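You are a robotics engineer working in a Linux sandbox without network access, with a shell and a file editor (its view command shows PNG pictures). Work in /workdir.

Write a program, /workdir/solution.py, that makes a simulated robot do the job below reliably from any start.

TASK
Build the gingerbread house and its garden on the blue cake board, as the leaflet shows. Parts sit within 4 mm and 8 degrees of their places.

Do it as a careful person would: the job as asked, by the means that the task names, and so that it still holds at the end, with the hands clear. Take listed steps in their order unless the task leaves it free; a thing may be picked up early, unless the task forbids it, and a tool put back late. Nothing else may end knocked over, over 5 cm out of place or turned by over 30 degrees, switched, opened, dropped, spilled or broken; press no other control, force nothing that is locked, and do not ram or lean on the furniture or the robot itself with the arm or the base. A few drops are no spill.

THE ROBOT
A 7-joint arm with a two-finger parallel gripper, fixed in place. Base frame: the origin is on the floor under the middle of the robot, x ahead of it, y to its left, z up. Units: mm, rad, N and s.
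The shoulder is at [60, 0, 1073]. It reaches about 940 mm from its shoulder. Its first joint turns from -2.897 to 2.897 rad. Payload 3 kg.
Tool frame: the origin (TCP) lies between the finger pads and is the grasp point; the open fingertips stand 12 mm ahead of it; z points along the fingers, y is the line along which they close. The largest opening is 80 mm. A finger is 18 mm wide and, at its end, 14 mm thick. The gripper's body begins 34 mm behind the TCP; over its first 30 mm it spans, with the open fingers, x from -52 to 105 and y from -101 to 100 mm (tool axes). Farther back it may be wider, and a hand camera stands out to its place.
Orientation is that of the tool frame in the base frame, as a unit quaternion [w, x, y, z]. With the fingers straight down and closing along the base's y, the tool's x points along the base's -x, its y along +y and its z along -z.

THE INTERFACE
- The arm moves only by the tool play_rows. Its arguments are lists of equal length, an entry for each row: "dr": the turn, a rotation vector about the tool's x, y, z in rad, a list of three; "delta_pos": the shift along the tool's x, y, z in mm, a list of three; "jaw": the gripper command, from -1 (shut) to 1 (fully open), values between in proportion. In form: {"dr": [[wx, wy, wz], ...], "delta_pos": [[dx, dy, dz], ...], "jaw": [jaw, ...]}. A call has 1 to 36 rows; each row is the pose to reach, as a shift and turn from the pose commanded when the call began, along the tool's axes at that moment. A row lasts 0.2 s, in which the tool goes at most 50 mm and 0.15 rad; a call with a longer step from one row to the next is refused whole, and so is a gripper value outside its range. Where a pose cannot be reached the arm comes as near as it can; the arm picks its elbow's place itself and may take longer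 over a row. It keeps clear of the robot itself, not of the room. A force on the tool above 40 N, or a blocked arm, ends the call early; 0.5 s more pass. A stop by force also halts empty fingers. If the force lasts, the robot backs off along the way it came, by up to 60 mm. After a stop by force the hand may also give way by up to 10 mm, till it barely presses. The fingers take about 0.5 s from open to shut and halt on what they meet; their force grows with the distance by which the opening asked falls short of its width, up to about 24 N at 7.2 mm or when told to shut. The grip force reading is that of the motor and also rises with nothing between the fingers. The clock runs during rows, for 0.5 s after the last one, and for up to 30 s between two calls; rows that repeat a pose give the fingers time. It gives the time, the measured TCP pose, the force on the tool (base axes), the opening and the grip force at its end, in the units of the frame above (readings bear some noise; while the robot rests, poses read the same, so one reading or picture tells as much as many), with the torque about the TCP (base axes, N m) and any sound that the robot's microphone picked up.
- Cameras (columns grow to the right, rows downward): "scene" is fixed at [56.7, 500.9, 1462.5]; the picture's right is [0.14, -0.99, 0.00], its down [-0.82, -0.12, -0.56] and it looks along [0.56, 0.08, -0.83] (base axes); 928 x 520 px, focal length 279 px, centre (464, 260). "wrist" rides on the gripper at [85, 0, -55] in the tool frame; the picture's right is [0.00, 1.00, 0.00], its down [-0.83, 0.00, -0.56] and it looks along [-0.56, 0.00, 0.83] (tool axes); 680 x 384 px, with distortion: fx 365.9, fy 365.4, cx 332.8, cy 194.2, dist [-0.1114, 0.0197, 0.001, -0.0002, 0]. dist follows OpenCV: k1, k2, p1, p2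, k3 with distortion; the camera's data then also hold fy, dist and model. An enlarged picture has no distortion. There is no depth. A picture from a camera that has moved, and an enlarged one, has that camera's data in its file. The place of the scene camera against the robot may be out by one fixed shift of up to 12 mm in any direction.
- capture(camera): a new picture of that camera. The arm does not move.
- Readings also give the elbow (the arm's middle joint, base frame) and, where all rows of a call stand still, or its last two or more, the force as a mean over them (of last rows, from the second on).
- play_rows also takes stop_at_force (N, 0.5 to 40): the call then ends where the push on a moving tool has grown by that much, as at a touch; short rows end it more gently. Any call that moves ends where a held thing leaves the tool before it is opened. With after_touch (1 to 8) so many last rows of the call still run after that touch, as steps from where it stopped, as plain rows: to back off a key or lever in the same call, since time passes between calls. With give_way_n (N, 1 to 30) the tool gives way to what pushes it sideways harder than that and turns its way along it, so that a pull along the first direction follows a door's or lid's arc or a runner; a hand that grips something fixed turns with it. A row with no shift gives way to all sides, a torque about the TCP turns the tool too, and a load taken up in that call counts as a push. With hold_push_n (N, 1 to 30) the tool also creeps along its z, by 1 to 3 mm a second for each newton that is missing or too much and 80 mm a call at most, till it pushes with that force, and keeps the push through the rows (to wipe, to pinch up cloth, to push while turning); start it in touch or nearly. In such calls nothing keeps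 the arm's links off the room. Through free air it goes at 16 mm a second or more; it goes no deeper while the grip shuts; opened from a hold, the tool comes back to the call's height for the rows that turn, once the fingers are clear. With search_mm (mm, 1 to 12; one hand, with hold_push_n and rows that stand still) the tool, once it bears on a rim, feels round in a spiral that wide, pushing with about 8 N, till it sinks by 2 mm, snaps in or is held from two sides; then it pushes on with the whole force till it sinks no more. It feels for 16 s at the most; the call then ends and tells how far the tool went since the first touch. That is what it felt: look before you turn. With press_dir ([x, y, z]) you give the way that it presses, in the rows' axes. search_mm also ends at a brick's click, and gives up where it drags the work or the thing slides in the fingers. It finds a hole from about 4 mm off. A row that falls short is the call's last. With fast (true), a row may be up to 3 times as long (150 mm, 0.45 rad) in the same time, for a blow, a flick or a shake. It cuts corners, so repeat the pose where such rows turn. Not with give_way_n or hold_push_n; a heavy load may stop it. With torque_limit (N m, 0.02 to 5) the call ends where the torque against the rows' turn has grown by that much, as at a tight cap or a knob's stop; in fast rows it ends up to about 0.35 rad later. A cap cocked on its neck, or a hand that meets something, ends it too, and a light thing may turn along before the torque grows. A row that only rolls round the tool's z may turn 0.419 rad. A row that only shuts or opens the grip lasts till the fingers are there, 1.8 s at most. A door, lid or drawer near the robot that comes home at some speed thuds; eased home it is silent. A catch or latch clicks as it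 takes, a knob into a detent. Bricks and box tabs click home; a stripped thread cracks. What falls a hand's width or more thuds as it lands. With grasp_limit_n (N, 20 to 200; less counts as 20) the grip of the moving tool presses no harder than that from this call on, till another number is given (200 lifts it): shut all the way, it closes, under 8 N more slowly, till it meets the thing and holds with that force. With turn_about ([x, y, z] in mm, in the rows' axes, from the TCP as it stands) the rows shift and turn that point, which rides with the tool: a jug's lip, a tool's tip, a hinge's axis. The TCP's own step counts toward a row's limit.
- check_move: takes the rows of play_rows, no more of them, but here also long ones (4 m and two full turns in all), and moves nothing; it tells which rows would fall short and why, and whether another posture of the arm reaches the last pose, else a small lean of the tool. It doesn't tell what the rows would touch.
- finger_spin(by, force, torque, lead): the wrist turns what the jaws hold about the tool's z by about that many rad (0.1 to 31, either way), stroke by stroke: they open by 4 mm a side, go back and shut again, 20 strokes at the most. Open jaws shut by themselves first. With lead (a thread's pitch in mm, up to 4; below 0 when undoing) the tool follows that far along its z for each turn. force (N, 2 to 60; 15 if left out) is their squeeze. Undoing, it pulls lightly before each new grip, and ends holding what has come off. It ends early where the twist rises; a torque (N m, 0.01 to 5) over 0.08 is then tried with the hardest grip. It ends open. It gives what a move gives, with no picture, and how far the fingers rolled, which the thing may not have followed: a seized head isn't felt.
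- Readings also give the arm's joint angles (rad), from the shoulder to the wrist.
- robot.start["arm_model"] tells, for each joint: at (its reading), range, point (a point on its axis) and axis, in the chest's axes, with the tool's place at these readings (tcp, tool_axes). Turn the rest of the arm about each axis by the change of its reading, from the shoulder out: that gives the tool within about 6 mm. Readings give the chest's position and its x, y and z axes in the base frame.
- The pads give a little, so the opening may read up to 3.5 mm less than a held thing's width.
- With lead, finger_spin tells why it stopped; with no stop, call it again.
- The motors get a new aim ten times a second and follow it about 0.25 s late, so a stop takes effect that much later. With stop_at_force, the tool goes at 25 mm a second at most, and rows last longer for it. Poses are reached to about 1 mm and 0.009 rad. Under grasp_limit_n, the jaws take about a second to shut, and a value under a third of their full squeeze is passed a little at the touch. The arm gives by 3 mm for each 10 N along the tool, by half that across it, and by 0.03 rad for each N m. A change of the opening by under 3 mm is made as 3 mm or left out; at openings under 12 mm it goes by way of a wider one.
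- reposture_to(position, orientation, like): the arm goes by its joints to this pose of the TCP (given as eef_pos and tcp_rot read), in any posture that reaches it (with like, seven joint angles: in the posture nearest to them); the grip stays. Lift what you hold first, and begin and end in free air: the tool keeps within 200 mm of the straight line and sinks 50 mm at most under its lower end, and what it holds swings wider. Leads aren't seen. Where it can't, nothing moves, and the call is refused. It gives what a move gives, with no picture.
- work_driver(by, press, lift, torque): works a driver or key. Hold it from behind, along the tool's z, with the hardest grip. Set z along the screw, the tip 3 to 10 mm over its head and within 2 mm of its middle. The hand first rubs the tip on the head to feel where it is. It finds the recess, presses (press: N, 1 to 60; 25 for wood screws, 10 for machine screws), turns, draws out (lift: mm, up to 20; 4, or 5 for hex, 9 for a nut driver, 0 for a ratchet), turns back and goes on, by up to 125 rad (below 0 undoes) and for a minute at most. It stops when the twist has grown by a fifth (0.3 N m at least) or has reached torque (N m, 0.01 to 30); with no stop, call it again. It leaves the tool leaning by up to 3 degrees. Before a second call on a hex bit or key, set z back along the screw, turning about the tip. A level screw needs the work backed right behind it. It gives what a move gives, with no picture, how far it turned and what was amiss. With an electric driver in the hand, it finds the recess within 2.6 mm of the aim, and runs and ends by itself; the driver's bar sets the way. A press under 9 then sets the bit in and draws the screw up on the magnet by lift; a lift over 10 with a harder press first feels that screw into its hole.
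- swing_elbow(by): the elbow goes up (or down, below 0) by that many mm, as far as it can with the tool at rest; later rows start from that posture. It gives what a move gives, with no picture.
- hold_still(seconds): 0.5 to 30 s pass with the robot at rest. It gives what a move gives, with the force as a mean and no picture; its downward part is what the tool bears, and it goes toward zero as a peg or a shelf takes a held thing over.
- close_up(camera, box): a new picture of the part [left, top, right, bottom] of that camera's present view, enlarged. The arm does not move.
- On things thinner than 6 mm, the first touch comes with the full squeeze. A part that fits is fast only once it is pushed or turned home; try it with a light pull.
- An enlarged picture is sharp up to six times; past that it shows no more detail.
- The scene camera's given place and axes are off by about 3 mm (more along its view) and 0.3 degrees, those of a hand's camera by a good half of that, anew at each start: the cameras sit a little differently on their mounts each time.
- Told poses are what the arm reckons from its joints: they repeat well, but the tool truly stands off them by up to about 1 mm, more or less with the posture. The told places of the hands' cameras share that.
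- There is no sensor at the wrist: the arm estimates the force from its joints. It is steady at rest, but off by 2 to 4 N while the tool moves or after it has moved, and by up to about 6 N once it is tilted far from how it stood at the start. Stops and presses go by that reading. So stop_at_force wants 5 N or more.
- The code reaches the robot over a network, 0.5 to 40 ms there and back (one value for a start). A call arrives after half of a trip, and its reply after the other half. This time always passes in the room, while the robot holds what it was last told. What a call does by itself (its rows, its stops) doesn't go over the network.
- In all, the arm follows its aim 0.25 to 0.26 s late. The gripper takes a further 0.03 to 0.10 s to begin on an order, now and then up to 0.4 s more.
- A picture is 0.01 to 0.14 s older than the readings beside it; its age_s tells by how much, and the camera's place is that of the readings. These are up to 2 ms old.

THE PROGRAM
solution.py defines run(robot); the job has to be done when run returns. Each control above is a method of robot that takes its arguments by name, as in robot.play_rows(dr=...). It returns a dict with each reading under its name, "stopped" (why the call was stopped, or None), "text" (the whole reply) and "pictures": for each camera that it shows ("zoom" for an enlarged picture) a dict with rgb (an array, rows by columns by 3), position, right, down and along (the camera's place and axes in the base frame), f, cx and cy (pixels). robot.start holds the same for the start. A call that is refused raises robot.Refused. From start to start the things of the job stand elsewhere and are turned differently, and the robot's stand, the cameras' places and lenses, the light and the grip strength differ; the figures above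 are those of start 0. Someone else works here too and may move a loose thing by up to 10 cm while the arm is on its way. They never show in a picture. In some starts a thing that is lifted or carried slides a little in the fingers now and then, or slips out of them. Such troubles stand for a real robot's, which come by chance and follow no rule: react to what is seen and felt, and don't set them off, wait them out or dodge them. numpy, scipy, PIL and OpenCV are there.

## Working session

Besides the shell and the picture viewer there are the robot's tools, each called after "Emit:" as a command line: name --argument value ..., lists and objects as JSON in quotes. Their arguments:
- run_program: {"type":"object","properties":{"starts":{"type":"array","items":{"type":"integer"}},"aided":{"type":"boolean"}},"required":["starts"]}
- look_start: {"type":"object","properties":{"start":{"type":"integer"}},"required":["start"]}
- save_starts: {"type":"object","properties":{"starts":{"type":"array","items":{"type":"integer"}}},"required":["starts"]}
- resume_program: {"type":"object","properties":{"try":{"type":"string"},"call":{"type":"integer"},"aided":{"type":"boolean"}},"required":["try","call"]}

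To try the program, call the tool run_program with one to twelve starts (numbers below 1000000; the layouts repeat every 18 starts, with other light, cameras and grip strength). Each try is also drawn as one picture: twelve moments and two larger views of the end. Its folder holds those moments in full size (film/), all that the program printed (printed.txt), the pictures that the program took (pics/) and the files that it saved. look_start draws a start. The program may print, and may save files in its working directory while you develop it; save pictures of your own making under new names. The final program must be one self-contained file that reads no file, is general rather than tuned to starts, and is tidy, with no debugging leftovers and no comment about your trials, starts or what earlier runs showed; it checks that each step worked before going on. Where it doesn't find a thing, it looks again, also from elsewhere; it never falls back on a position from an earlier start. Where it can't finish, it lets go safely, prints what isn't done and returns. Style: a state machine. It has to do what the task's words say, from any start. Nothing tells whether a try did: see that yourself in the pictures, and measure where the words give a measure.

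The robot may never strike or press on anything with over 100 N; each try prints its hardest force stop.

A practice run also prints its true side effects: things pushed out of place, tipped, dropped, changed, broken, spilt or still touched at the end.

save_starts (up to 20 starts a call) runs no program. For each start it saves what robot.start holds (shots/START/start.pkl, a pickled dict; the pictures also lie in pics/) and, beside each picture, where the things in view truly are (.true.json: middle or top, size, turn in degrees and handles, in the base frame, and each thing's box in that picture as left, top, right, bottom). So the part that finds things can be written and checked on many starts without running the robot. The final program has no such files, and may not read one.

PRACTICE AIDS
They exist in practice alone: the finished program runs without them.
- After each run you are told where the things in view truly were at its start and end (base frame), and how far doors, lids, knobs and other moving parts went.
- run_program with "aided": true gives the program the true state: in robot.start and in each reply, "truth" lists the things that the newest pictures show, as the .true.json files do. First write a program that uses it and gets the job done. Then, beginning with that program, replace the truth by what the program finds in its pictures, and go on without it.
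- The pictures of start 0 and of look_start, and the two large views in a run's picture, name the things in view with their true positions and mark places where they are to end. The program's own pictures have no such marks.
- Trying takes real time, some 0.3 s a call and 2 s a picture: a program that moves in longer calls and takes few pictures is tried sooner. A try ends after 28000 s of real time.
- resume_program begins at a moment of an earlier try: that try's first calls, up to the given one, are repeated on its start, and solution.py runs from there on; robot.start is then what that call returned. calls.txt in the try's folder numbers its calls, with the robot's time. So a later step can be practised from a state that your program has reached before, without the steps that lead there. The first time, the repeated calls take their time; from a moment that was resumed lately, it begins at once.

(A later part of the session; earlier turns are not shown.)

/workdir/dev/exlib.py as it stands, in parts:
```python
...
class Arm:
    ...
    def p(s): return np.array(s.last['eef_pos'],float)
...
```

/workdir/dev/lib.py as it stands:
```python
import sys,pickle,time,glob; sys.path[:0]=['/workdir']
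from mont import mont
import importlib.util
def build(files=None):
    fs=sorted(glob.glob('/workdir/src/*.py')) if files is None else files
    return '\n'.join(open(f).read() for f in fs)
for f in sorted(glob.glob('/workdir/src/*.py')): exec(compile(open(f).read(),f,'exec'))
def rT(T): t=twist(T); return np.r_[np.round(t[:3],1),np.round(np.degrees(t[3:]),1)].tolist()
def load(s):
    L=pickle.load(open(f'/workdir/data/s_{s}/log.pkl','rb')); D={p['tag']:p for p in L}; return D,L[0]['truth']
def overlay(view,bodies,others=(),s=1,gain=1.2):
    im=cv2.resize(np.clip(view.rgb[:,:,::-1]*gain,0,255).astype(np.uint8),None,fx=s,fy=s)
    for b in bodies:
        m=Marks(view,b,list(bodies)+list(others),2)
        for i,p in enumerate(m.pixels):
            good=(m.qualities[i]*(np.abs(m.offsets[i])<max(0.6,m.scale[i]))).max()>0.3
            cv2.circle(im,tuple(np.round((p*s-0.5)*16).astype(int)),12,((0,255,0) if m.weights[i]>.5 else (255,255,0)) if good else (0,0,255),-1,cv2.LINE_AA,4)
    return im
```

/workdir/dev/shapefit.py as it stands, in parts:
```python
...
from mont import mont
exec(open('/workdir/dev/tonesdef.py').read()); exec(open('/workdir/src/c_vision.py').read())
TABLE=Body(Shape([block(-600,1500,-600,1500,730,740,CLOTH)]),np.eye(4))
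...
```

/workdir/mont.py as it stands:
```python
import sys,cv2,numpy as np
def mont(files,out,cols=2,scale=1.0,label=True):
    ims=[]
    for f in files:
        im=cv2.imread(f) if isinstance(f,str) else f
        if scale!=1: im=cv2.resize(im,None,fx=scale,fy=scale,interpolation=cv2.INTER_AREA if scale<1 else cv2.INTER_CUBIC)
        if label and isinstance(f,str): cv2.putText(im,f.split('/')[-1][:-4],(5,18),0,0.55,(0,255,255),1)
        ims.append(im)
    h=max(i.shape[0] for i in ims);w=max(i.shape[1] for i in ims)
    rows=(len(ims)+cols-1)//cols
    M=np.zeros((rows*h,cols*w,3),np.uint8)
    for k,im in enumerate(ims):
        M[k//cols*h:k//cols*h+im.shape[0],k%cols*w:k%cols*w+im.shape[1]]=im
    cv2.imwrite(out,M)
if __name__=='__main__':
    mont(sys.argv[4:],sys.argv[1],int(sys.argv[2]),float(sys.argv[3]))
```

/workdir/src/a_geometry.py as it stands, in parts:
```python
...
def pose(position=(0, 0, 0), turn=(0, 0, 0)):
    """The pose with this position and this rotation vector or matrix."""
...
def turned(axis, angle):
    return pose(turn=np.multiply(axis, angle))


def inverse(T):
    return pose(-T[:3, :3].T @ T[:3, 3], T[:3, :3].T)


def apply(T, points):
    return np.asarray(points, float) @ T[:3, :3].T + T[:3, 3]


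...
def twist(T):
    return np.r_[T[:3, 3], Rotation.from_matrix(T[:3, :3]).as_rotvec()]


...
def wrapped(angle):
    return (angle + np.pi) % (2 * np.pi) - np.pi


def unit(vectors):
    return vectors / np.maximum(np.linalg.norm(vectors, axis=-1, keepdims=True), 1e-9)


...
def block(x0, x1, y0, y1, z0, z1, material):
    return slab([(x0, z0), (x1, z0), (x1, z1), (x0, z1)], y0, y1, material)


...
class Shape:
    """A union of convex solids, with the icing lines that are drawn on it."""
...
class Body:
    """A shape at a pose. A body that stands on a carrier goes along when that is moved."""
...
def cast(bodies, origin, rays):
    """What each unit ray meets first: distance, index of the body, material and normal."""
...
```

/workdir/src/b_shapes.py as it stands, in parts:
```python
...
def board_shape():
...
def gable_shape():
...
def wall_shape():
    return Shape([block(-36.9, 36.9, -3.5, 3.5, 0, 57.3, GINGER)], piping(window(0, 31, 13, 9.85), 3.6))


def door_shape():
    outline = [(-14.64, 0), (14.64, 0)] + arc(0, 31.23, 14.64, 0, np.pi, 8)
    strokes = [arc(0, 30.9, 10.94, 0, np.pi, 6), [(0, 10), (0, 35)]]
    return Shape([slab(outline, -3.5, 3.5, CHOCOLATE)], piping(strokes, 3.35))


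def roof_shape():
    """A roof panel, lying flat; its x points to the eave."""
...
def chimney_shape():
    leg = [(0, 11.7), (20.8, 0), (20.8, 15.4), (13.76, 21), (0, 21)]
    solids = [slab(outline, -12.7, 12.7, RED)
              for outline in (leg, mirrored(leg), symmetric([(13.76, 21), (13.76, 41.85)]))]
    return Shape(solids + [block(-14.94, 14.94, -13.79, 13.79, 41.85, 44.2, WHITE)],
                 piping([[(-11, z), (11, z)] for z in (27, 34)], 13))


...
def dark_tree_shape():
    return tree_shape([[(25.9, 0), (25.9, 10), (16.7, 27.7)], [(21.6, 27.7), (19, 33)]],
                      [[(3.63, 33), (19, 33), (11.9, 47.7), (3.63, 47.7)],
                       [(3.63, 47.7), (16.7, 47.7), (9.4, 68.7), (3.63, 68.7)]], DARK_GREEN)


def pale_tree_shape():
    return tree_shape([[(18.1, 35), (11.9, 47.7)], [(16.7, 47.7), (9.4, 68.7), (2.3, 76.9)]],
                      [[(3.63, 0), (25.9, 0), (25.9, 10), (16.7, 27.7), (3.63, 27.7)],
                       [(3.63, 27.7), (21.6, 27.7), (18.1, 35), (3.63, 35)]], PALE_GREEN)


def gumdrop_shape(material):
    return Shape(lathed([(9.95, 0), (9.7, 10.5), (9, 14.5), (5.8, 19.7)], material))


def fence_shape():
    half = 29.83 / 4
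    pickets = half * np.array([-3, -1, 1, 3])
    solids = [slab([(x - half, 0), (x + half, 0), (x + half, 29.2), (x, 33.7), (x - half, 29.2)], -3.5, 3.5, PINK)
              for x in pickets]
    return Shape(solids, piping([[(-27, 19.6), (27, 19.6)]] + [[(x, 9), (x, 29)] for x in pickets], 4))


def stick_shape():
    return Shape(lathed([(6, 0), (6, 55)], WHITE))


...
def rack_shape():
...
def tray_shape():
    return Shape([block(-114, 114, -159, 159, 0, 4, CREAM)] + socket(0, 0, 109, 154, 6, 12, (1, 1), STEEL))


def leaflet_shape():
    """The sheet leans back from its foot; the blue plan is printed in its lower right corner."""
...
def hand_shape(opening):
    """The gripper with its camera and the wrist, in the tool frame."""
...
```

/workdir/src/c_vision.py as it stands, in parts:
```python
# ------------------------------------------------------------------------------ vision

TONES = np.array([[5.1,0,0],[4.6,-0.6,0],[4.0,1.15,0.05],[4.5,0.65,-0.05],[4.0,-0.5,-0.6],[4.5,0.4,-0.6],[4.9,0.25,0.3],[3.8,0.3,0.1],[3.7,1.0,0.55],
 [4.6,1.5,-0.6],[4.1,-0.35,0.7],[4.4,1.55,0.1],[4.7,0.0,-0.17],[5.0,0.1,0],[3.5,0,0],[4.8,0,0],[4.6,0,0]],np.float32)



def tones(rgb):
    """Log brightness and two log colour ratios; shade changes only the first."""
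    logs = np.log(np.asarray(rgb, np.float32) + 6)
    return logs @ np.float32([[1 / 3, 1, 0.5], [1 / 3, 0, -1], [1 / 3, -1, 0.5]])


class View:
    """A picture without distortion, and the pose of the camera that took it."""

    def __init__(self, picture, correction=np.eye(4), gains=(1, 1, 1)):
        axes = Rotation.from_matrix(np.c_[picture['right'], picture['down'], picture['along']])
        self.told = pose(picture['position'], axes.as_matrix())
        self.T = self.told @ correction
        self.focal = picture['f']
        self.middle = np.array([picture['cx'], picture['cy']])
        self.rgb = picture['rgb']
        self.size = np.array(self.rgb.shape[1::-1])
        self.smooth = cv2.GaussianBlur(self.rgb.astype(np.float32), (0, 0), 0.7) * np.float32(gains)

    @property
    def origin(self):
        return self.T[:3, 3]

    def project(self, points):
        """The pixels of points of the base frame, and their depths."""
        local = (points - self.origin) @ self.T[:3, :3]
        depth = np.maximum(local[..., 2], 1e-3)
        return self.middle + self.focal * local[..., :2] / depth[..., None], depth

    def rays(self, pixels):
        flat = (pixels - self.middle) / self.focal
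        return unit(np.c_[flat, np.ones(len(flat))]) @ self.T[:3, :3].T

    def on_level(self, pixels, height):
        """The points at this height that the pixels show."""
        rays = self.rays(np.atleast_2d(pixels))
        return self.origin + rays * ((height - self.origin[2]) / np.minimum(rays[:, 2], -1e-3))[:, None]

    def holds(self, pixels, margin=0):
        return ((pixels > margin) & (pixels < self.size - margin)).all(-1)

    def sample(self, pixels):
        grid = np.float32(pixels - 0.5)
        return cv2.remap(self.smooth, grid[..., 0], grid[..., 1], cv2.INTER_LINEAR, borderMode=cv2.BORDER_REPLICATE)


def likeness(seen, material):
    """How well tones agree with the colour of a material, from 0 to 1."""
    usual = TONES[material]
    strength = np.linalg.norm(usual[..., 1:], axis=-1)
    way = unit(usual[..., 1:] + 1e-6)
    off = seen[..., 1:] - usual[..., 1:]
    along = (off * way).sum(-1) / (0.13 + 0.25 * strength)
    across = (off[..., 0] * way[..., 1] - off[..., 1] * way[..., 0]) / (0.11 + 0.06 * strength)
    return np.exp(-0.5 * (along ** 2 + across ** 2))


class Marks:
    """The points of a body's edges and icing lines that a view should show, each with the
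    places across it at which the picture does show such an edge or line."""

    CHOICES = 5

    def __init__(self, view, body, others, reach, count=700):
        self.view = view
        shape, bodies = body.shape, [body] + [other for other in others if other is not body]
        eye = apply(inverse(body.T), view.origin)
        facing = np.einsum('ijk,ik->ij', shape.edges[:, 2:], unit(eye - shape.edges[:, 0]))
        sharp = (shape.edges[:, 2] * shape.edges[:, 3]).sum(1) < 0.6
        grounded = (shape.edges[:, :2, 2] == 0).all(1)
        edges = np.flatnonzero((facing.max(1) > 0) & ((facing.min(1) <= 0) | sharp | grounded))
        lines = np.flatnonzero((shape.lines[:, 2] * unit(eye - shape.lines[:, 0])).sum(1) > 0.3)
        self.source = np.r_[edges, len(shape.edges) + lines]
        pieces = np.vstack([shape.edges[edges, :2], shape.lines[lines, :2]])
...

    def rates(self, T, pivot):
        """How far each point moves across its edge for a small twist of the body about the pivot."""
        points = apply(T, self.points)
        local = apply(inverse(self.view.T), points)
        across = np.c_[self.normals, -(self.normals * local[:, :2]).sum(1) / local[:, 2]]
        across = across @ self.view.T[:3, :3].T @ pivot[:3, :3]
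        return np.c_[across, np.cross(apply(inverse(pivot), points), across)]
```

View /workdir/m.png

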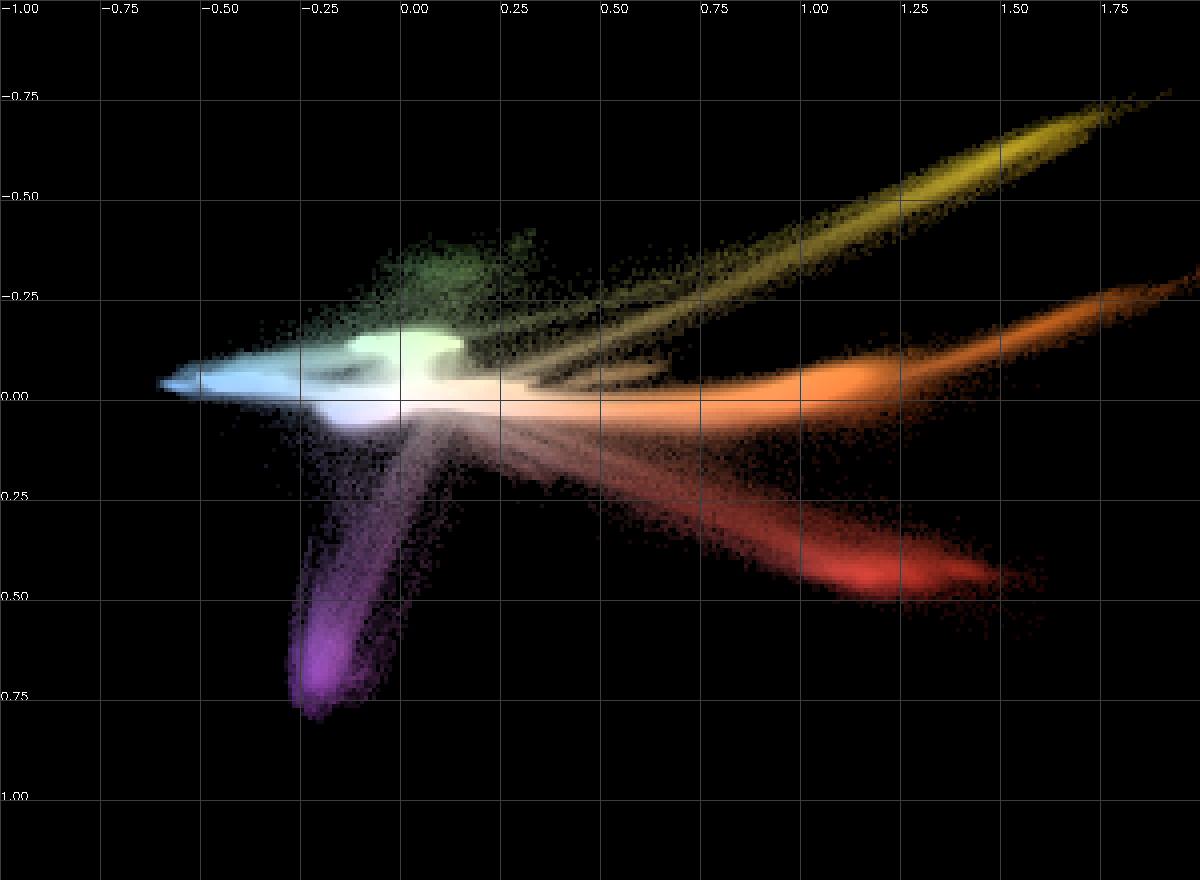

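```bash
cd /workdir; python3 - <<'E'
s=open('src/c_vision.py').read()
marks=s[s.index("class Marks:"):]
head='''
# ------------------------------------------------------------------------------ vision

# The tone of each material in white light.
TONES = np.float32([
    (4.80, 0.00, 0.00), (4.55, -0.42, -0.04), (4.05, 1.00, -0.02), (4.30, 0.56, -0.06),
    (3.75, -0.06, -0.45), (4.15, 0.37, -0.51), (4.40, 0.39, 0.23), (3.60, 0.48, 0.02),
    (3.85, 1.16, 0.42), (4.40, 1.48, -0.61), (4.25, -0.20, 0.65), (4.30, 1.58, -0.18),
    (4.60, 0.02, -0.14), (4.85, 0.15, -0.03), (3.65, 0.00, 0.00), (4.65, -0.02, 0.00)])
TO_TONES = np.float32([[1 / 3, 1, 0.5], [1 / 3, 0, -1], [1 / 3, -1, 0.5]])
TONE_WEIGHTS = np.float32([
    np.linalg.inv(np.diag([0.55, 0.08, 0.04]) ** 2 + np.outer(hue, hue) * 0.17 ** 2 + np.eye(3) * (hue @ hue) * 0.04 ** 2)
    for hue in TONES * [0, 1, 1]])
TABLE = Body(Shape([block(-600, 1500, -600, 1500, -10, 0, CLOTH)]), pose((0, 0, TABLE_TOP)))
CHANCE = np.random.default_rng(0)


def tones(rgb):
    """Log brightness and two log colour ratios; shade changes only the first."""
    return np.log(np.asarray(rgb, np.float32) + 6) @ TO_TONES


def likeness(seen, material, slack=1.7):
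    """How well tones agree with the colour of a material, from 0 to 1."""
    off = seen - TONES[material]
    return np.exp(-0.5 * ((off[..., None, :] @ TONE_WEIGHTS[material])[..., 0, :] * off).sum(-1) / slack ** 2)


class View:
    """A picture without distortion, the pose of the camera, and the hand as it stood."""

    def __init__(self, picture, hand, correction=np.eye(4), gains=(1, 1, 1)):
        axes = Rotation.from_matrix(np.c_[picture['right'], picture['down'], picture['along']])
        self.told = pose(picture['position'], axes.as_matrix())
        self.T = self.told @ correction
        self.hand = hand
        self.focal = picture['f']
        self.middle = np.array([picture['cx'], picture['cy']])
        self.rgb = picture['rgb']
        self.size = np.array(self.rgb.shape[1::-1])
        self.smooth = cv2.GaussianBlur(self.rgb.astype(np.float32), (0, 0), 0.7) * np.float32(gains)

'''
view=s[s.index("    @property\n    def origin"):s.index("def likeness")]
view=view.replace('''    def on_level(self, pixels, height):
        """The points at this height that the pixels show."""
        rays = self.rays(np.atleast_2d(pixels))
''','''    def on_level(self, pixels, height):
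        """The points at this height that the pixels show."""
        rays = self.rays(pixels)
''').rstrip()+'''

    def compare(self, bodies, step):
        """On a grid of pixels: the tones seen, and the body and the material that should be there."""
        grid = np.mgrid[step / 2:self.size[1]:step, step / 2:self.size[0]:step][::-1].transpose(1, 2, 0)
        _, owner, material, _ = cast([self.hand, *bodies], self.origin, self.rays(grid.reshape(-1, 2)))
        return tones(self.sample(grid)), owner.reshape(grid.shape[:2]) - 1, material.reshape(grid.shape[:2])


'''
marks=marks.replace("shape, bodies = body.shape, [body] + [other for other in others if other is not body]","shape, bodies = body.shape, [body, view.hand] + [other for other in others if other is not body]")
marks=marks.replace("        self.view = view\n","        self.view, self.body = view, body\n")
marks=marks.replace('''    def rates(self, T, pivot):
        """How far each point moves across its edge for a small twist of the body about the pivot."""
        points = apply(T, self.points)''','''    def rates(self, pivot):
        """How far each point moves across its edge for a small twist of the body about the pivot."""
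        points = apply(self.body.T, self.points)''')
tail='''

class Evidence:
    """The marks of several bodies and views, to be explained by one small change."""

    def __init__(self, marks):
        self.offsets = np.vstack([m.offsets for m in marks])
        self.weights = np.concatenate([m.weights for m in marks])
        self.qualities = np.vstack([m.qualities for m in marks]) * self.weights[:, None]
        self.blur = 0.6 * np.concatenate([m.scale for m in marks])

    def agreement(self, moves, tolerance):
        """How well each candidate of each mark agrees with these moves of the marks."""
        misses = (self.offsets - moves[..., None]) / np.hypot(tolerance, self.blur)[:, None]
        return self.qualities * np.exp(-0.5 * misses ** 2)

    def explain(self, rates, spread, spent, reach):
        """The change that explains the marks best, given its usual spread and how much of it is spent."""
        change = np.zeros(len(spread))
        if reach > 2.5:
            stride = np.minimum(spread, 0.5 * reach / np.sqrt((rates ** 2).mean(0) + 1e-12))
            tries = CHANCE.normal(size=(500, len(spread))) * stride * np.linspace(0, 1, 500)[:, None] ** 0.3
            gains = [self.agreement(rates @ attempt, reach / 7).max(1).sum() for attempt in tries]
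            change = tries[np.argmax(gains - 0.5 * (((tries + spent) / spread) ** 2).sum(1))]
        rows = np.arange(len(rates))
        for tolerance in np.geomspace(max(reach / 5, 0.5), max(reach / 15, 0.3), 7):
            agreement = self.agreement(rates @ change, tolerance)
            best = agreement.argmax(1)
            weighted = rates.T * agreement[rows, best] / (4 * (tolerance ** 2 + self.blur ** 2))
            change = np.linalg.solve(weighted @ rates + np.diag(spread ** -2.0),
                                     weighted @ self.offsets[rows, best] - spent / spread ** 2)
        return change

    def support(self, moves):
        """The share of the marks that the pictures bear out."""
        return np.minimum(self.agreement(moves, 0.6).max(1) / 0.5, self.weights).sum() / (self.weights.sum() + 5)


def fit(body, views, others, spread, reach, riders=(), frame=None):
    """Moves a body to where the views show it and its riders, and tells how well they bear it out.

    spread is the usual error of its pose as a twist in the frame, by default its own;
    reach is how far its edges may be off."""
    spread = np.maximum(np.asarray(spread, float), 1e-6)
    frame = body.T if frame is None else frame
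    anchor, spent = inverse(body.T) @ frame, np.zeros(6)
    while True:
        marks = [Marks(view, shown, [*others, body, *riders], reach, 700 if shown is body else 100)
                 for view in views for shown in (body, *riders)]
        if sum(map(len, marks)) < 8:
            return 0.0
        pivot, evidence = body.T @ anchor, Evidence(marks)
        rates = np.vstack([m.rates(pivot) for m in marks])
        change = evidence.explain(rates, spread, spent, reach)
        body.T = pivot @ pose(change[:3], change[3:]) @ inverse(anchor)
        spent = twist(inverse(frame) @ body.T @ anchor)
        if reach <= 2.5:
            return evidence.support(rates @ change)
        reach = max(reach / 2.5, 2)


def calibrate(board, views, others):
    """Fits the board and the camera's seat on the hand together; returns the camera's correction."""
    spread = np.r_[5, 5, 0.02, [3] * 3, [0.006] * 3, np.tile([0.4] * 3 + [0.001] * 3, len(views))]
    spent = np.zeros(len(spread))
    for reach in (8, 5, 3, 2, 2):
        marks = [Marks(view, board, others, reach, 500) for view in views]
        blocks = []
        for index, m in enumerate(marks):
            own = np.zeros((len(m), len(views), 6))
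            own[:, index] = -m.rates(m.view.T)
            blocks.append(np.c_[m.rates(board.T)[:, [0, 1, 5]], own[:, index], own.reshape(len(m), 6 * len(views))])
        change = Evidence(marks).explain(np.vstack(blocks), spread, spent, reach)
        spent += change
        board.T = board.T @ pose((*change[:2], 0), Z * change[2])
        correction = pose(spent[3:6], spent[6:9])
        for view, wobble in zip(views, spent[9:].reshape(-1, 6)):
            view.T = view.told @ correction @ pose(wobble[:3], wobble[3:])
    return correction


def white_balance(board, views):
    """The gains of red, green and blue that give the board its usual tone."""
    seen = np.vstack([seen[material == BLUE] for seen, _, material in (view.compare([board], 6) for view in views)])
    return np.exp((TONES[BLUE] - np.median(seen, 0)) @ np.linalg.inv(TO_TONES))


def probes(bodies, count=400):
    """Points all over a group of bodies, with their normals and materials, in the first one's frame."""
    back = inverse(bodies[0].T)
    group = [Body(body.shape, back @ body.T) for body in bodies]
    corners = np.vstack([apply(body.T, body.shape.corners) for body in group])
    found = []
    for way in unit(np.array(list(itertools.product((-1, 1), repeat=3)), float)):
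        origin = corners.mean(0) + 2000 * way
        rays = unit(CHANCE.uniform(corners.min(0), corners.max(0), (1500, 3)) - origin)
        depth, _, material, normal = cast(group, origin, rays)
        hit = material >= 0
        found.append(np.c_[origin + rays[hit] * depth[hit, None], normal[hit], material[hit]])
    found = np.vstack(found)
    share = np.bincount(found[:, 6].astype(int))[found[:, 6].astype(int)] ** -0.6
    found = found[CHANCE.choice(len(found), count, False, share / share.sum())]
    return found[:, :3], found[:, 3:6], found[:, 6].astype(int)


def search(bodies, rests, views, known, wanted=3):
    """The poses in which a group of bodies best explains colours that the known bodies do not.

    rests are the poses in which it may stand or lie at the origin, before it is shifted and turned."""
    points, normals, materials = probes(bodies)
    kinds, kind = np.unique(materials, return_inverse=True)
    points = np.array([apply(rest, points) for rest in rests])
    normals = np.array([normals @ rest[:3, :3].T for rest in rests])
    step, maps = 2, []
    for view in views:
        seen, owner, material = view.compare(known, step)
        explained = np.maximum(likeness(seen, material) * (material >= 0), 0.3)
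        gains = np.array([likeness(seen, k, 1.2) - explained for k in kinds])
        maps.append(gains * ((owner >= 0) | (material < 0)))

    def spin(vectors, angles):
        cos, sin = np.cos(angles), np.sin(angles)
        x, y, z = np.moveaxis(vectors, -1, 0)
        return np.stack([cos * x - sin * y, sin * x + cos * y, z], -1)

    def scores(tries):
        rest, angles = tries[:, 3].astype(int), tries[:, 2:3]
        spots, facing = spin(points[rest], angles) + tries[:, None, :3] * [1, 1, 0], spin(normals[rest], angles)
        total = 0
        for view, gains in zip(views, maps):
            pixels = view.project(spots)[0]
            shown = view.holds(pixels, 2) * np.maximum((facing * unit(view.origin - spots)).sum(-1), 0)
            column, row = np.moveaxis(np.clip(pixels, 0, view.size - 2).astype(int) // step, -1, 0)
            total = total + (shown * gains[kind, row, column]).mean(1)
        return total

    # Each first try lays one probe on a pixel of its colour.
    tries = [np.zeros((0, 4))]
    for view, gains in zip(views, maps):
        for index in np.flatnonzero((gains > 0.3).any((1, 2)) & ((kinds != WHITE) | (len(kinds) == 1))):
            pixels = (CHANCE.choice(np.argwhere(gains[index] > 0.3), 400)[:, ::-1] + 0.5) * step
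            rest, angles = CHANCE.integers(len(rests), size=400), CHANCE.uniform(-np.pi, np.pi, 400)
            offsets = spin(points[rest, CHANCE.choice(np.flatnonzero(kind == index), 400)], angles)
            tries.append(np.c_[(view.on_level(pixels, offsets[:, 2]) - offsets)[:, :2], angles, rest])
    tries = np.vstack(tries)
    tries = tries[np.hypot(tries[:, 0], tries[:, 1]) < 1200]
    if not len(tries):
        return []
    radius = bodies[0].shape.radius
    score = np.concatenate([scores(some) for some in np.array_split(tries, len(tries) // 500 + 1)])
    leaders = []
    for index in np.argsort(-score):
        apart = tries[leaders] - tries[index]
        if ((np.hypot(*apart[:, :2].T) > radius / 2) | (np.abs(wrapped(apart[:, 2])) > 0.6) | (apart[:, 3] != 0)).all():
            leaders.append(index)
        if len(leaders) == 4 * wanted:
            break
    tries = tries[leaders]
    for stride in np.geomspace(0.25, 0.015, 10):
        steps = CHANCE.normal(size=(len(tries), 24, 4)) * [radius, radius, 1.5, 0] * stride
        steps[:, 0] = 0
        near = tries[:, None] + steps
        score = scores(near.reshape(-1, 4)).reshape(len(tries), -1)
        tries, score = near[np.arange(len(tries)), score.argmax(1)], score.max(1)
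    order = np.argsort(-score)[:wanted]
    return [pose((x, y, 0), Z * angle) @ rests[int(rest)] for x, y, angle, rest in tries[order[score[order] > 0]]]
'''
open('src/c_vision.py','w').write(head+view+marks.rstrip()+'\n'+tail)
E
cat > /tmp/t5.py <<'E'
import sys; sys.path[:0]=['/workdir/dev']
from lib import *
SH={'gable':gable_shape(),'wall':wall_shape(),'door':door_shape(),'dark tree':dark_tree_shape(),'pale tree':pale_tree_shape(),'fence':fence_shape(),'candy stick':stick_shape()}
BS,RK,TR,LF,RO,CH=board_shape(),rack_shape(),tray_shape(),leaflet_shape(),roof_shape(),chimney_shape()
FLAT=(8,8,0,0,0,0.08)
def V(p,corr=np.eye(4),g=(1,1,1)): return View(p,Body(hand_shape(80),pose(p['p'],p['R']) if 'p' in p else pose((0,0,-1000))),corr,g)
def locate(bodies,level,views,known,reach=12,spread=FLAT):
    t=time.time(); b=bodies[0]; out=[]
    c=search(bodies,[pose((0,0,level))],views,known); t1=time.time()
    for T in c:
        b.T=T; sc=fit(b,views,known,spread,reach,bodies[1:]); out.append((sc,b.T,T))
    if not out: return 'NONE'
    sc,b.T,T0=max(out,key=lambda x:x[0])
    return '%s %s d%.0f (%.1f,%.1fs)'%([round(float(o[0]),2) for o in out],[rT(b.T)[i] for i in (0,1,5)],gap(T0,b.T)[0],t1-t,time.time()-t1)
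ims=[]
for s in map(int,sys.argv[1:]):
    D,tr=load(s); print('---',s,[(t['centre'][:2],t['yaw']) for t in tr if t['name'] in('cake board','chocolate door','gingerbread roof')])
    board=Body(BS,np.eye(4)); print('scene',locate([board],750,[V(D['scene'])],[TABLE],20))
    print('board',locate([board],750,[V(D['over0'])],[TABLE]))
    vs=[V(D[k]) for k in ('board0','board1','board2')]; g=white_balance(board,vs); vs=[V(D[k],g=g) for k in ('over0','board0','board1','board2')]
    t=time.time(); corr=calibrate(board,vs,[TABLE]); print('calib',rT(board.T),np.round(twist(corr)*[1,1,1,57.3,57.3,57.3],2),g.round(2),'%.1f'%(time.time()-t))
    vs=[V(D[k],corr,g) for k in ('over1','over0','over-1')]; known=[TABLE,board]
    lf=Body(LF,np.eye(4)); print('leaflet',locate([lf],740,vs+[V(D['leaflet'],corr,g)],known,20)); known.append(lf)
    rack=Body(RK,np.eye(4)); parts=[Body(SH[k],pose((x,y,0)),rack) for k in SH for x,y in RACK_SLOTS[k][2]]
    print('rack',locate([rack]+parts,750,vs,known)); known+=[rack]+parts
    tray=Body(TR,np.eye(4)); print('tray',locate([tray],740,vs,known,20)); known.append(tray)
    for n,sh in [('roof',RO),('roof',RO),('chimney',CH)]+[('gum',gumdrop_shape(m)) for m in (ORANGE,PURPLE,YELLOW)]:
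        b=Body(sh,np.eye(4)); print(n,locate([b],744,vs,known,6,(4,4,2,0,0,0.1))); known.append(b)
    ims+=[overlay(v,known[1:],[TABLE]) for v in vs]
    pickle.dump((corr,g,[b.T for b in known]),open(f'/tmp/sv{s}.pkl','wb'))
mont(ims,'/workdir/m.png',3,1)
E
python3 /tmp/t5.py 0 14 9
```

```text
--- 0 [([362.0, 427.0], -51.0), ([551.0, 262.0], -43.0), ([631.0, 187.0], -43.0), ([87.0, 450.0], -45.0)]
scene [0.71, 0.71, 0.26] [361.8, 426.5, -51.1] d1 (0.2,0.7s)
board [0.75, 0.21, 0.26] [361.5, 429.6, -51.1] d2 (0.3,0.6s)
calib [361.0, 426.6, 750.0, 0.0, -0.0, -51.1] [-0.75 -1.76 -0.21  0.08 -0.06  0.05] [1.02 1.01 1.01] 0.8
leaflet [0.71, 0.71, 0.04] [466.9, 554.6, -41.5] d11 (1.2,1.4s)
rack [0.62, 0.09, 0.07] [86.0, 447.2, -45.0] d2 (1.7,1.3s)
tray [0.64, 0.32, 0.41] [533.2, 166.2, -43.1] d4 (1.1,0.6s)
roof NONE
roof NONE
chimney [0.65, 0.65, 0.66] [328.3, 213.4, -101.7] d4 (0.8,0.3s)
gum [0.91, 0.89, 0.88] [433.0, 161.1, 171.7] d2 (0.8,0.2s)
gum [0.94, 0.94, 0.94] [408.6, 123.9, -122.0] d2 (0.9,0.2s)
gum [0.88, 0.88, 0.87] [536.7, 88.9, -28.3] d1 (0.8,0.2s)
--- 14 [([455.0, 456.0], 52.0), ([677.0, 316.0], -45.0), ([754.0, 237.0], -45.0), ([183.0, 490.0], -46.0)]
scene [0.7, 0.7, 0.7] [457.0, 457.5, 51.5] d3 (0.2,0.7s)
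board [0.63, 0.63, 0.63] [457.3, 460.8, 51.8] d2 (0.3,0.6s)
calib [454.8, 455.7, 750.0, 0.0, -0.0, 51.8] [ 0.19 -3.78  2.67  0.07 -0.24  0.11] [1.17 1.18 1.2 ] 0.9
leaflet [0.08, 0.07, 0.08] [618.5, 1061.0, 0.7] d4 (1.2,0.7s)
rack [0.7, 0.14, 0.06] [182.7, 488.4, -45.7] d5 (1.6,1.4s)
tray [0.49, 0.26, 0.49] [656.4, 220.7, -45.6] d1 (1.0,0.9s)
roof [0.22, 0.29, 0.5] [-51.7, 1005.3, 134.0] d5 (0.9,0.1s)
roof [0.9, 0.92, 0.88] [675.8, 315.5, -45.6] d3 (0.9,0.6s)
chimney [0.58, 0.57, 0.57] [563.0, 287.6, -22.4] d5 (0.8,0.3s)
gum [0.94, 0.94, 0.94] [655.1, 179.3, -9.6] d1 (0.9,0.2s)
gum [0.92, 0.92, 0.92] [492.2, 254.3, -141.1] d5 (1.0,0.2s)
gum [0.92, 0.93, 0.93] [608.6, 376.1, 3.6] d6 (1.0,0.2s)
--- 9 [([527.0, 301.0], -45.0), ([752.0, 175.0], -44.0), ([772.0, 32.0], -43.0), ([264.0, 344.0], -45.0)]
scene [0.5, 0.5, 0.19] [520.1, 298.4, -45.0] d3 (0.3,0.8s)
board [0.74, 0.74, 0.74] [528.9, 302.0, -44.9] d1 (0.3,0.6s)
calib [526.4, 300.3, 750.0, -0.0, 0.0, -45.0] [ 0.29 -3.43 -0.07 -0.11 -0.04  0.06] [1.2  1.21 1.21] 0.9
leaflet [0.08, 0.08, 0.07] [716.6, 900.0, -15.9] d8 (1.2,0.7s)
rack [0.68, 0.13, 0.16] [262.7, 342.9, -45.1] d2 (1.8,1.7s)
tray [0.49, 0.49, 0.26] [734.9, 80.6, 136.1] d3 (1.1,0.9s)
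roof [0.08, 0.08, 0.1] [55.2, 853.9, 29.7] d1 (0.9,0.2s)
roof [0.84, 0.04, 0.1] [750.0, 174.5, -43.9] d4 (0.9,0.5s)
chimney [0.65, 0.66, 0.68] [506.1, 99.9, -83.9] d5 (1.0,0.3s)
gum [0.95, 0.95, 0.95] [863.9, 119.3, 3.6] d0 (1.0,0.2s)
gum [0.94, 0.95, 0.94] [621.2, 58.8, 119.2] d0 (1.0,0.2s)
gum [0.85, 0.86, 0.86] [641.5, 175.3, -110.1] d5 (1.0,0.2s)
```

View /workdir/m.png

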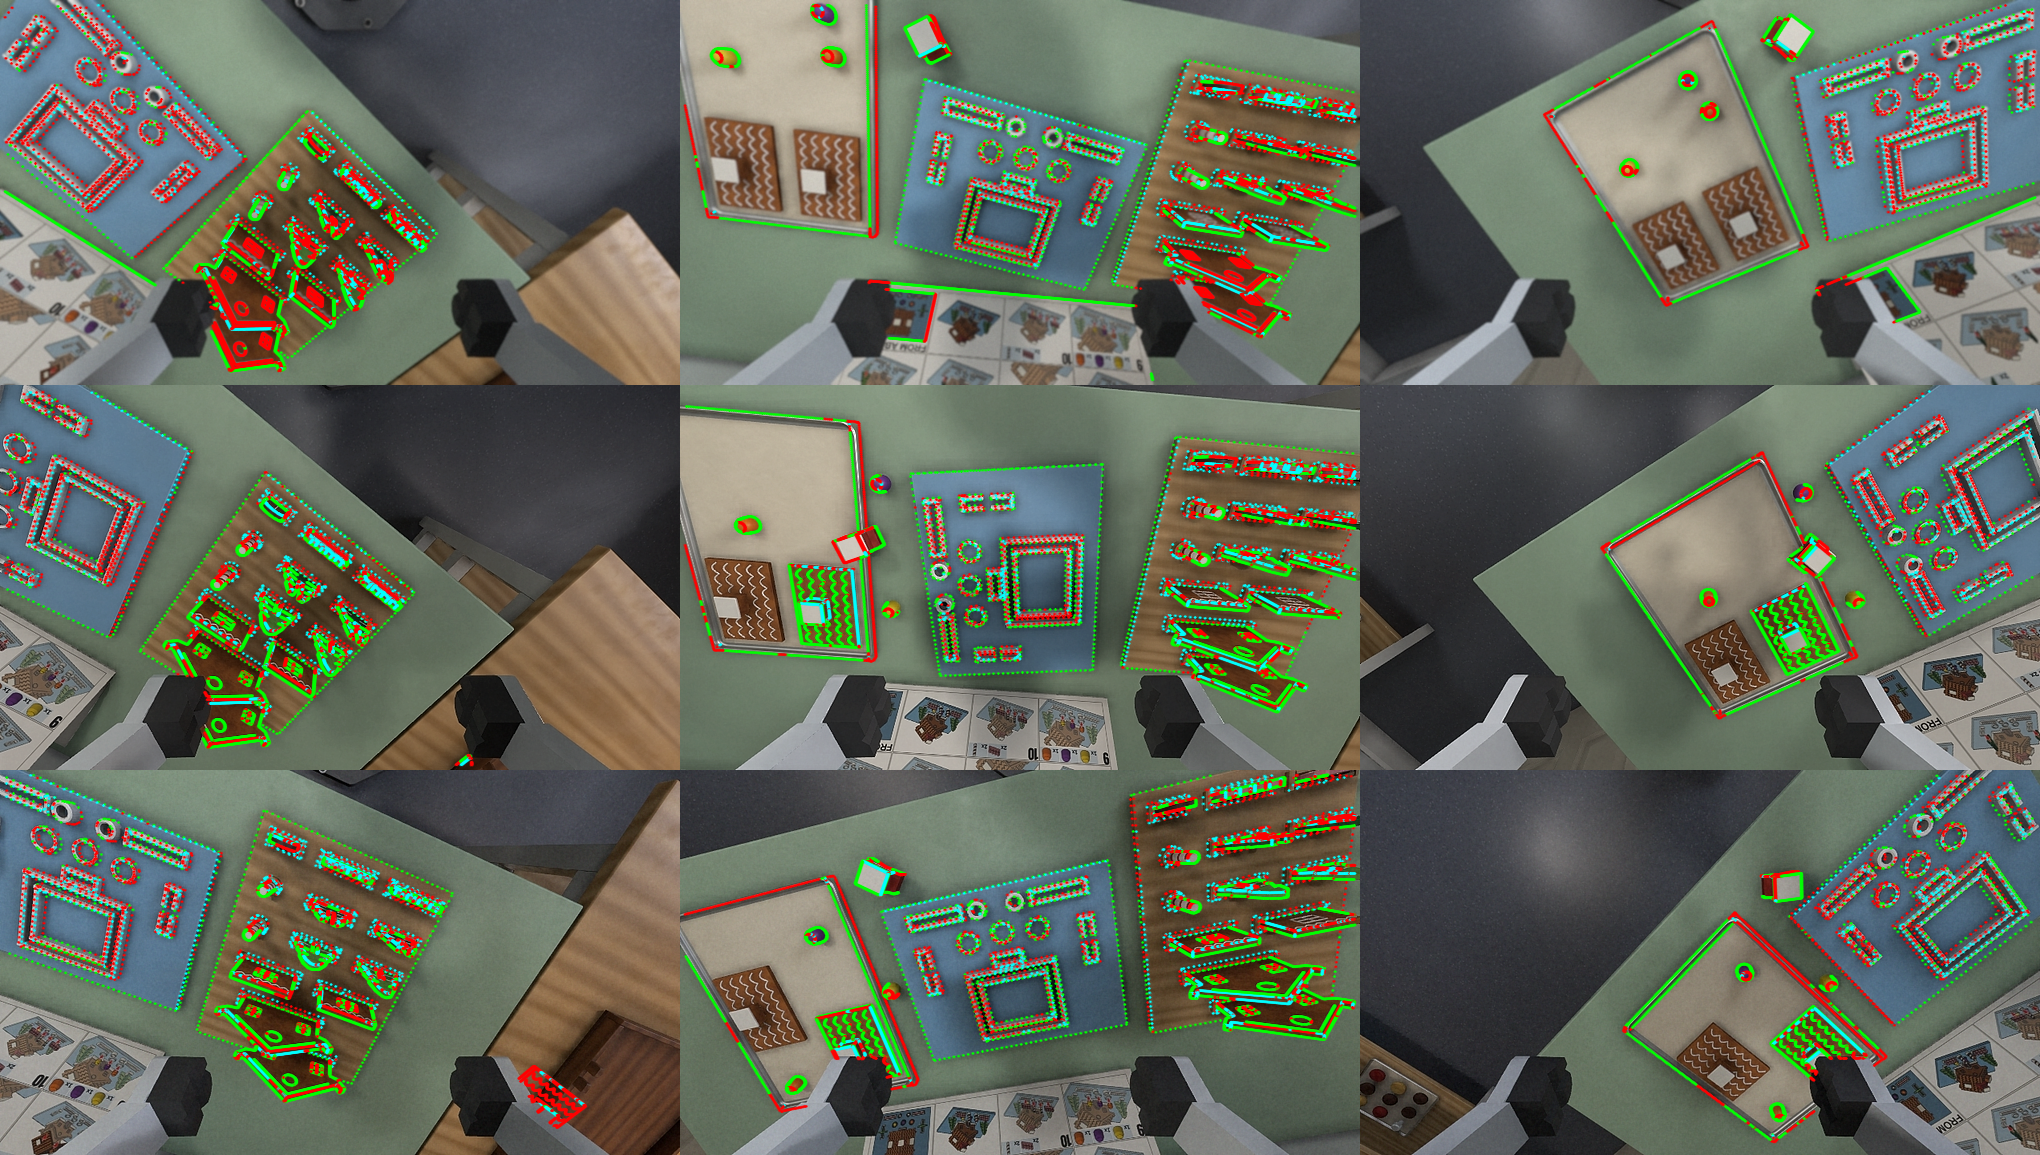

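```bash
cd /workdir; python3 - <<'E'
s=open('src/c_vision.py').read()
s=s.replace('''        return tones(self.sample(grid)), owner''','''        without_icing = cv2.erode(self.smooth, np.ones((3, 3)))[step // 2::step, step // 2::step]
        return tones(without_icing), owner''')
s=s.replace("grid = np.mgrid[step / 2:self.size[1]:step, step / 2:self.size[0]:step][::-1].transpose(1, 2, 0)","grid = np.mgrid[step // 2:self.size[1]:step, step // 2:self.size[0]:step][::-1].transpose(1, 2, 0) + 0.5")
s=s.replace("def search(bodies, rests, views, known, wanted=3):","def search(bodies, rests, views, known, middle, within, wanted=3):")
s=s.replace('''before it is shifted and turned."""''','''before it is shifted and turned;
    it is sought within a distance of the middle."""''')
s=s.replace("    tries = tries[np.hypot(tries[:, 0], tries[:, 1]) < 1200]\n","")
s=s.replace('''            pixels = (CHANCE.choice(np.argwhere(gains[index] > 0.3), 400)[:, ::-1] + 0.5) * step
''','''            pixels = (CHANCE.choice(np.argwhere(gains[index] > 0.3), 400)[:, ::-1] + 0.5) * step
''')
s=s.replace('''        maps.append(gains * ((owner >= 0) | (material < 0)))
''','''        pixels = (np.argwhere(np.isfinite(explained))[:, ::-1] + 0.5) * step
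        ground = view.on_level(pixels, PLATE_TOP).reshape(*owner.shape, 3)
        too_far = np.linalg.norm((ground - middle)[..., :2], axis=-1) > within
        maps.append(np.where(too_far, np.minimum(gains, 0), gains) * ((owner >= 0) | (material < 0)))
''')
open('src/c_vision.py','w').write(s)
s=open('/tmp/t5.py').read()
s=s.replace("def locate(bodies,level,views,known,reach=12,spread=FLAT):","def locate(bodies,level,views,known,reach=12,spread=FLAT,within=560):").replace("views,known); t1","views,known,known[1].centre if len(known)>1 else np.zeros(3),within if len(known)>1 else 1200); t1")
s=s.replace("corr,g)],known,20))","corr,g)],known,20,within=450))")
s=s.replace("print('scene',","P('scene',").replace("print('board',","P('board',").replace("print('leaflet',","P('leaflet',").replace("print('rack',","P('rack',").replace("print('tray',","P('tray',").replace("print(n,","P(n,")
s=s.replace("ims=[]\n","ims=[]\ndef P(n,r): print(n,r,end=' | ')\n").replace("    ims+=","    print(); ims+=")
s=s.replace("return '%s %s d%.0f (%.1f,%.1fs)'%([round(float(o[0]),2) for o in out],[rT(b.T)[i] for i in (0,1,5)],gap(T0,b.T)[0],t1-t,time.time()-t1)","return '%.2f'%sc+(' %.0f,%.0f,%.0f'%tuple(rT(b.T)[i] for i in (0,1,5)) if b.shape.radius>60 else '')")
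s=s.replace("; print('calib',rT(board.T),np.round(twist(corr)*[1,1,1,57.3,57.3,57.3],2),g.round(2),'%.1f'%(time.time()-t))","").replace("mont(ims","#mont(ims").replace("ims+=[overlay","#ims+=[overlay")
s=s.replace("[(t['centre'][:2],t['yaw']) for t in tr if t['name'] in('cake board','chocolate door','gingerbread roof')]","' '.join('%d,%d,%d'%(*t['centre'][:2],t['yaw']) for t in tr if t['name'] in('cake board','chocolate door','gingerbread roof'))")
open('/tmp/t5.py','w').write(s)
E
export OMP_NUM_THREADS=1 OPENBLAS_NUM_THREADS=1; python3 /tmp/t5.py 0 1 2 3 4 5 6 7 8 > /tmp/a.txt & python3 /tmp/t5.py 9 10 11 12 13 14 15 16 17 > /tmp/b.txt; wait; cat /tmp/a.txt /tmp/b.txt
```

```text
--- 0 362,427,-51 551,262,-43 631,187,-43 87,450,-45
scene 0.71 362,426,-51 | board 0.75 362,430,-51 | leaflet 0.71 467,555,-42 | rack 0.62 86,447,-45 | tray 0.64 533,166,-43 | roof 0.52 548,262,-43 | roof 0.52 627,188,-43 | chimney 0.64 | gum 0.92 | gum 0.94 | gum 0.88 | 
--- 1 573,422,-43 779,256,-52 847,170,-52 302,447,-44
scene 0.69 581,424,-43 | board 0.71 573,426,-43 | leaflet 0.69 680,547,-43 | rack 0.67 301,445,-44 | tray 0.50 748,164,-52 | roof 0.80 777,256,-52 | roof 0.79 845,170,-52 | chimney 0.71 | gum 0.94 | gum 0.94 | gum 0.90 | 
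--- 2 502,350,-53 718,219,-43 798,144,-43 219,384,-48
scene 0.59 509,364,-53 | board 0.71 501,349,-53 | leaflet 0.66 598,508,-46 | rack 0.63 219,383,-48 | tray 0.46 701,122,-43 | roof 0.57 715,218,-43 | roof 0.57 796,143,-43 | chimney NONE | gum 0.92 | gum 0.95 | gum 0.88 | 
--- 3 477,347,-44 706,198,-50 777,114,-50 226,393,-44
scene 0.58 480,350,-44 | board 0.70 479,347,-44 | leaflet 0.74 587,496,-43 | rack 0.68 225,390,-44 | tray 0.49 678,103,-50 | roof 0.68 774,113,-50 | roof 0.73 704,196,-50 | chimney 0.65 | gum 0.94 | gum 0.95 | gum 0.91 | 
--- 4 397,374,-44 647,283,-43 727,208,-43 144,472,-49
scene 0.61 399,370,-44 | board 0.73 395,374,-44 | leaflet 0.46 514,568,-45 | rack 0.67 144,470,-49 | tray 0.54 631,186,-43 | roof 0.65 725,207,-43 | roof 0.66 645,282,-43 | chimney NONE | gum 0.94 | gum 0.91 | gum 0.93 | 
--- 5 506,340,-39 710,194,-48 783,112,-48 228,380,-45
scene 0.64 504,353,-39 | board 0.76 507,339,-39 | leaflet 0.78 638,475,-44 | rack 0.70 228,378,-45 | tray 0.43 686,100,-48 | roof 0.88 709,193,-48 | roof 0.88 782,111,-48 | chimney 0.62 | gum 0.94 | gum 0.94 | gum 0.92 | 
--- 6 476,472,-47 708,345,-42 789,270,-42 241,536,-42
scene 0.67 480,465,-47 | board 0.71 475,472,-47 | leaflet 0.70 623,622,-47 | rack 0.66 240,534,-42 | tray 0.48 692,248,138 | roof 0.67 705,344,-42 | roof 0.66 786,270,-42 | chimney 0.57 | gum 0.95 | gum 0.86 | gum 0.80 | 
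--- 7 491,336,-45 736,202,-50 807,118,-50 208,397,-49
scene 0.64 496,333,-45 | board 0.65 492,335,-45 | leaflet 0.71 626,469,-45 | rack 0.60 207,395,-49 | tray 0.58 709,108,-49 | roof 0.50 804,118,-49 | roof NONE | chimney 0.58 | gum 0.89 | gum 0.88 | gum 0.91 | 
--- 8 464,373,133 690,232,-51 759,146,-51 209,427,-38
scene 0.71 465,367,133 | board 0.68 465,378,133 | leaflet 0.67 575,536,-44 | rack 0.66 208,425,-38 | tray 0.48 661,140,-51 | roof 0.86 689,232,-51 | roof 0.85 758,146,-51 | chimney 0.70 | gum 0.92 | gum 0.93 | gum 0.91 | 
--- 9 527,301,-45 752,175,-44 772,32,-43 264,344,-45
scene 0.50 520,298,-45 | board 0.74 529,302,-45 | leaflet 0.13 771,444,140 | rack 0.67 263,343,-45 | tray 0.49 735,81,-44 | roof 0.83 750,174,-44 | roof 0.89 770,32,-43 | chimney 0.64 | gum 0.95 | gum 0.95 | gum 0.87 | 
--- 10 568,442,42 819,305,-46 895,226,-46 306,513,-53
scene 0.69 568,440,42 | board 0.57 569,443,42 | leaflet 0.69 735,579,-43 | rack 0.68 305,511,-53 | tray 0.40 799,210,133 | roof 0.61 893,225,-46 | roof 0.53 817,304,-46 | chimney 0.68 | gum 0.83 | gum 0.93 | gum 0.87 | 
--- 11 540,401,-42 801,299,-47 877,219,-47 296,452,-40
scene 0.74 536,404,-42 | board 0.77 540,402,-42 | leaflet 0.17 799,558,157 | rack 0.68 295,451,-40 | tray 0.37 779,205,134 | roof 0.80 874,219,-47 | roof 0.73 799,299,-47 | chimney 0.79 | gum 0.94 | gum 0.95 | gum 0.94 | 
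--- 12 423,475,-49 637,346,-44 716,270,-44 147,525,-47
scene 0.73 422,470,-48 | board 0.67 422,476,-48 | leaflet 0.66 614,553,-48 | rack 0.67 147,522,-47 | tray 0.31 520,146,136 | roof 0.67 714,268,-44 | roof 0.66 636,344,-44 | chimney NONE | gum 0.93 | gum 0.94 | gum 0.81 | 
--- 13 510,302,-48 746,174,-47 821,94,-47 264,344,-45
scene 0.70 513,304,-48 | board 0.73 513,304,-48 | leaflet 0.12 822,482,154 | rack 0.65 263,343,-45 | tray 0.46 724,81,133 | roof 0.78 819,93,-47 | roof 0.75 744,174,-47 | chimney 0.71 | gum 0.95 | gum 0.95 | gum 0.92 | 
--- 14 455,456,52 677,316,-45 754,237,-45 183,490,-46
scene 0.70 457,458,52 | board 0.63 457,461,52 | leaflet 0.73 620,556,-45 | rack 0.69 183,488,-46 | tray 0.49 656,221,-46 | roof 0.92 676,316,-46 | roof 0.88 752,237,-46 | chimney 0.59 | gum 0.94 | gum 0.92 | gum 0.92 | 
--- 15 440,515,-43 691,378,-43 771,303,-43 188,561,-47
scene 0.64 449,524,-43 | board 0.73 442,517,-43 | leaflet 0.14 740,650,164 | rack 0.64 188,558,-46 | tray 0.57 676,282,-43 | roof 0.56 689,378,-43 | roof 0.33 769,304,-42 | chimney NONE | gum 0.89 | gum 0.94 | gum 0.86 | 
--- 16 498,461,-46 698,311,-46 775,232,-46 185,495,-44
scene 0.72 503,465,-46 | board 0.71 499,463,-47 | leaflet 0.70 589,573,-47 | rack 0.68 185,493,-44 | tray 0.52 677,215,-46 | roof 0.79 696,310,-46 | roof 0.79 772,231,-46 | chimney NONE | gum 0.94 | gum 0.94 | gum 0.93 | 
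--- 17 517,428,-40 725,263,-50 796,179,-50 225,463,-44
scene 0.55 517,444,-40 | board 0.50 517,428,-41 | leaflet 0.45 613,562,-44 | rack 0.67 224,460,-45 | tray 0.64 697,169,130 | roof 0.72 794,178,-50 | roof 0.71 723,262,-50 | chimney 0.64 | gum 0.94 | gum 0.94 | gum 0.84 | 
```

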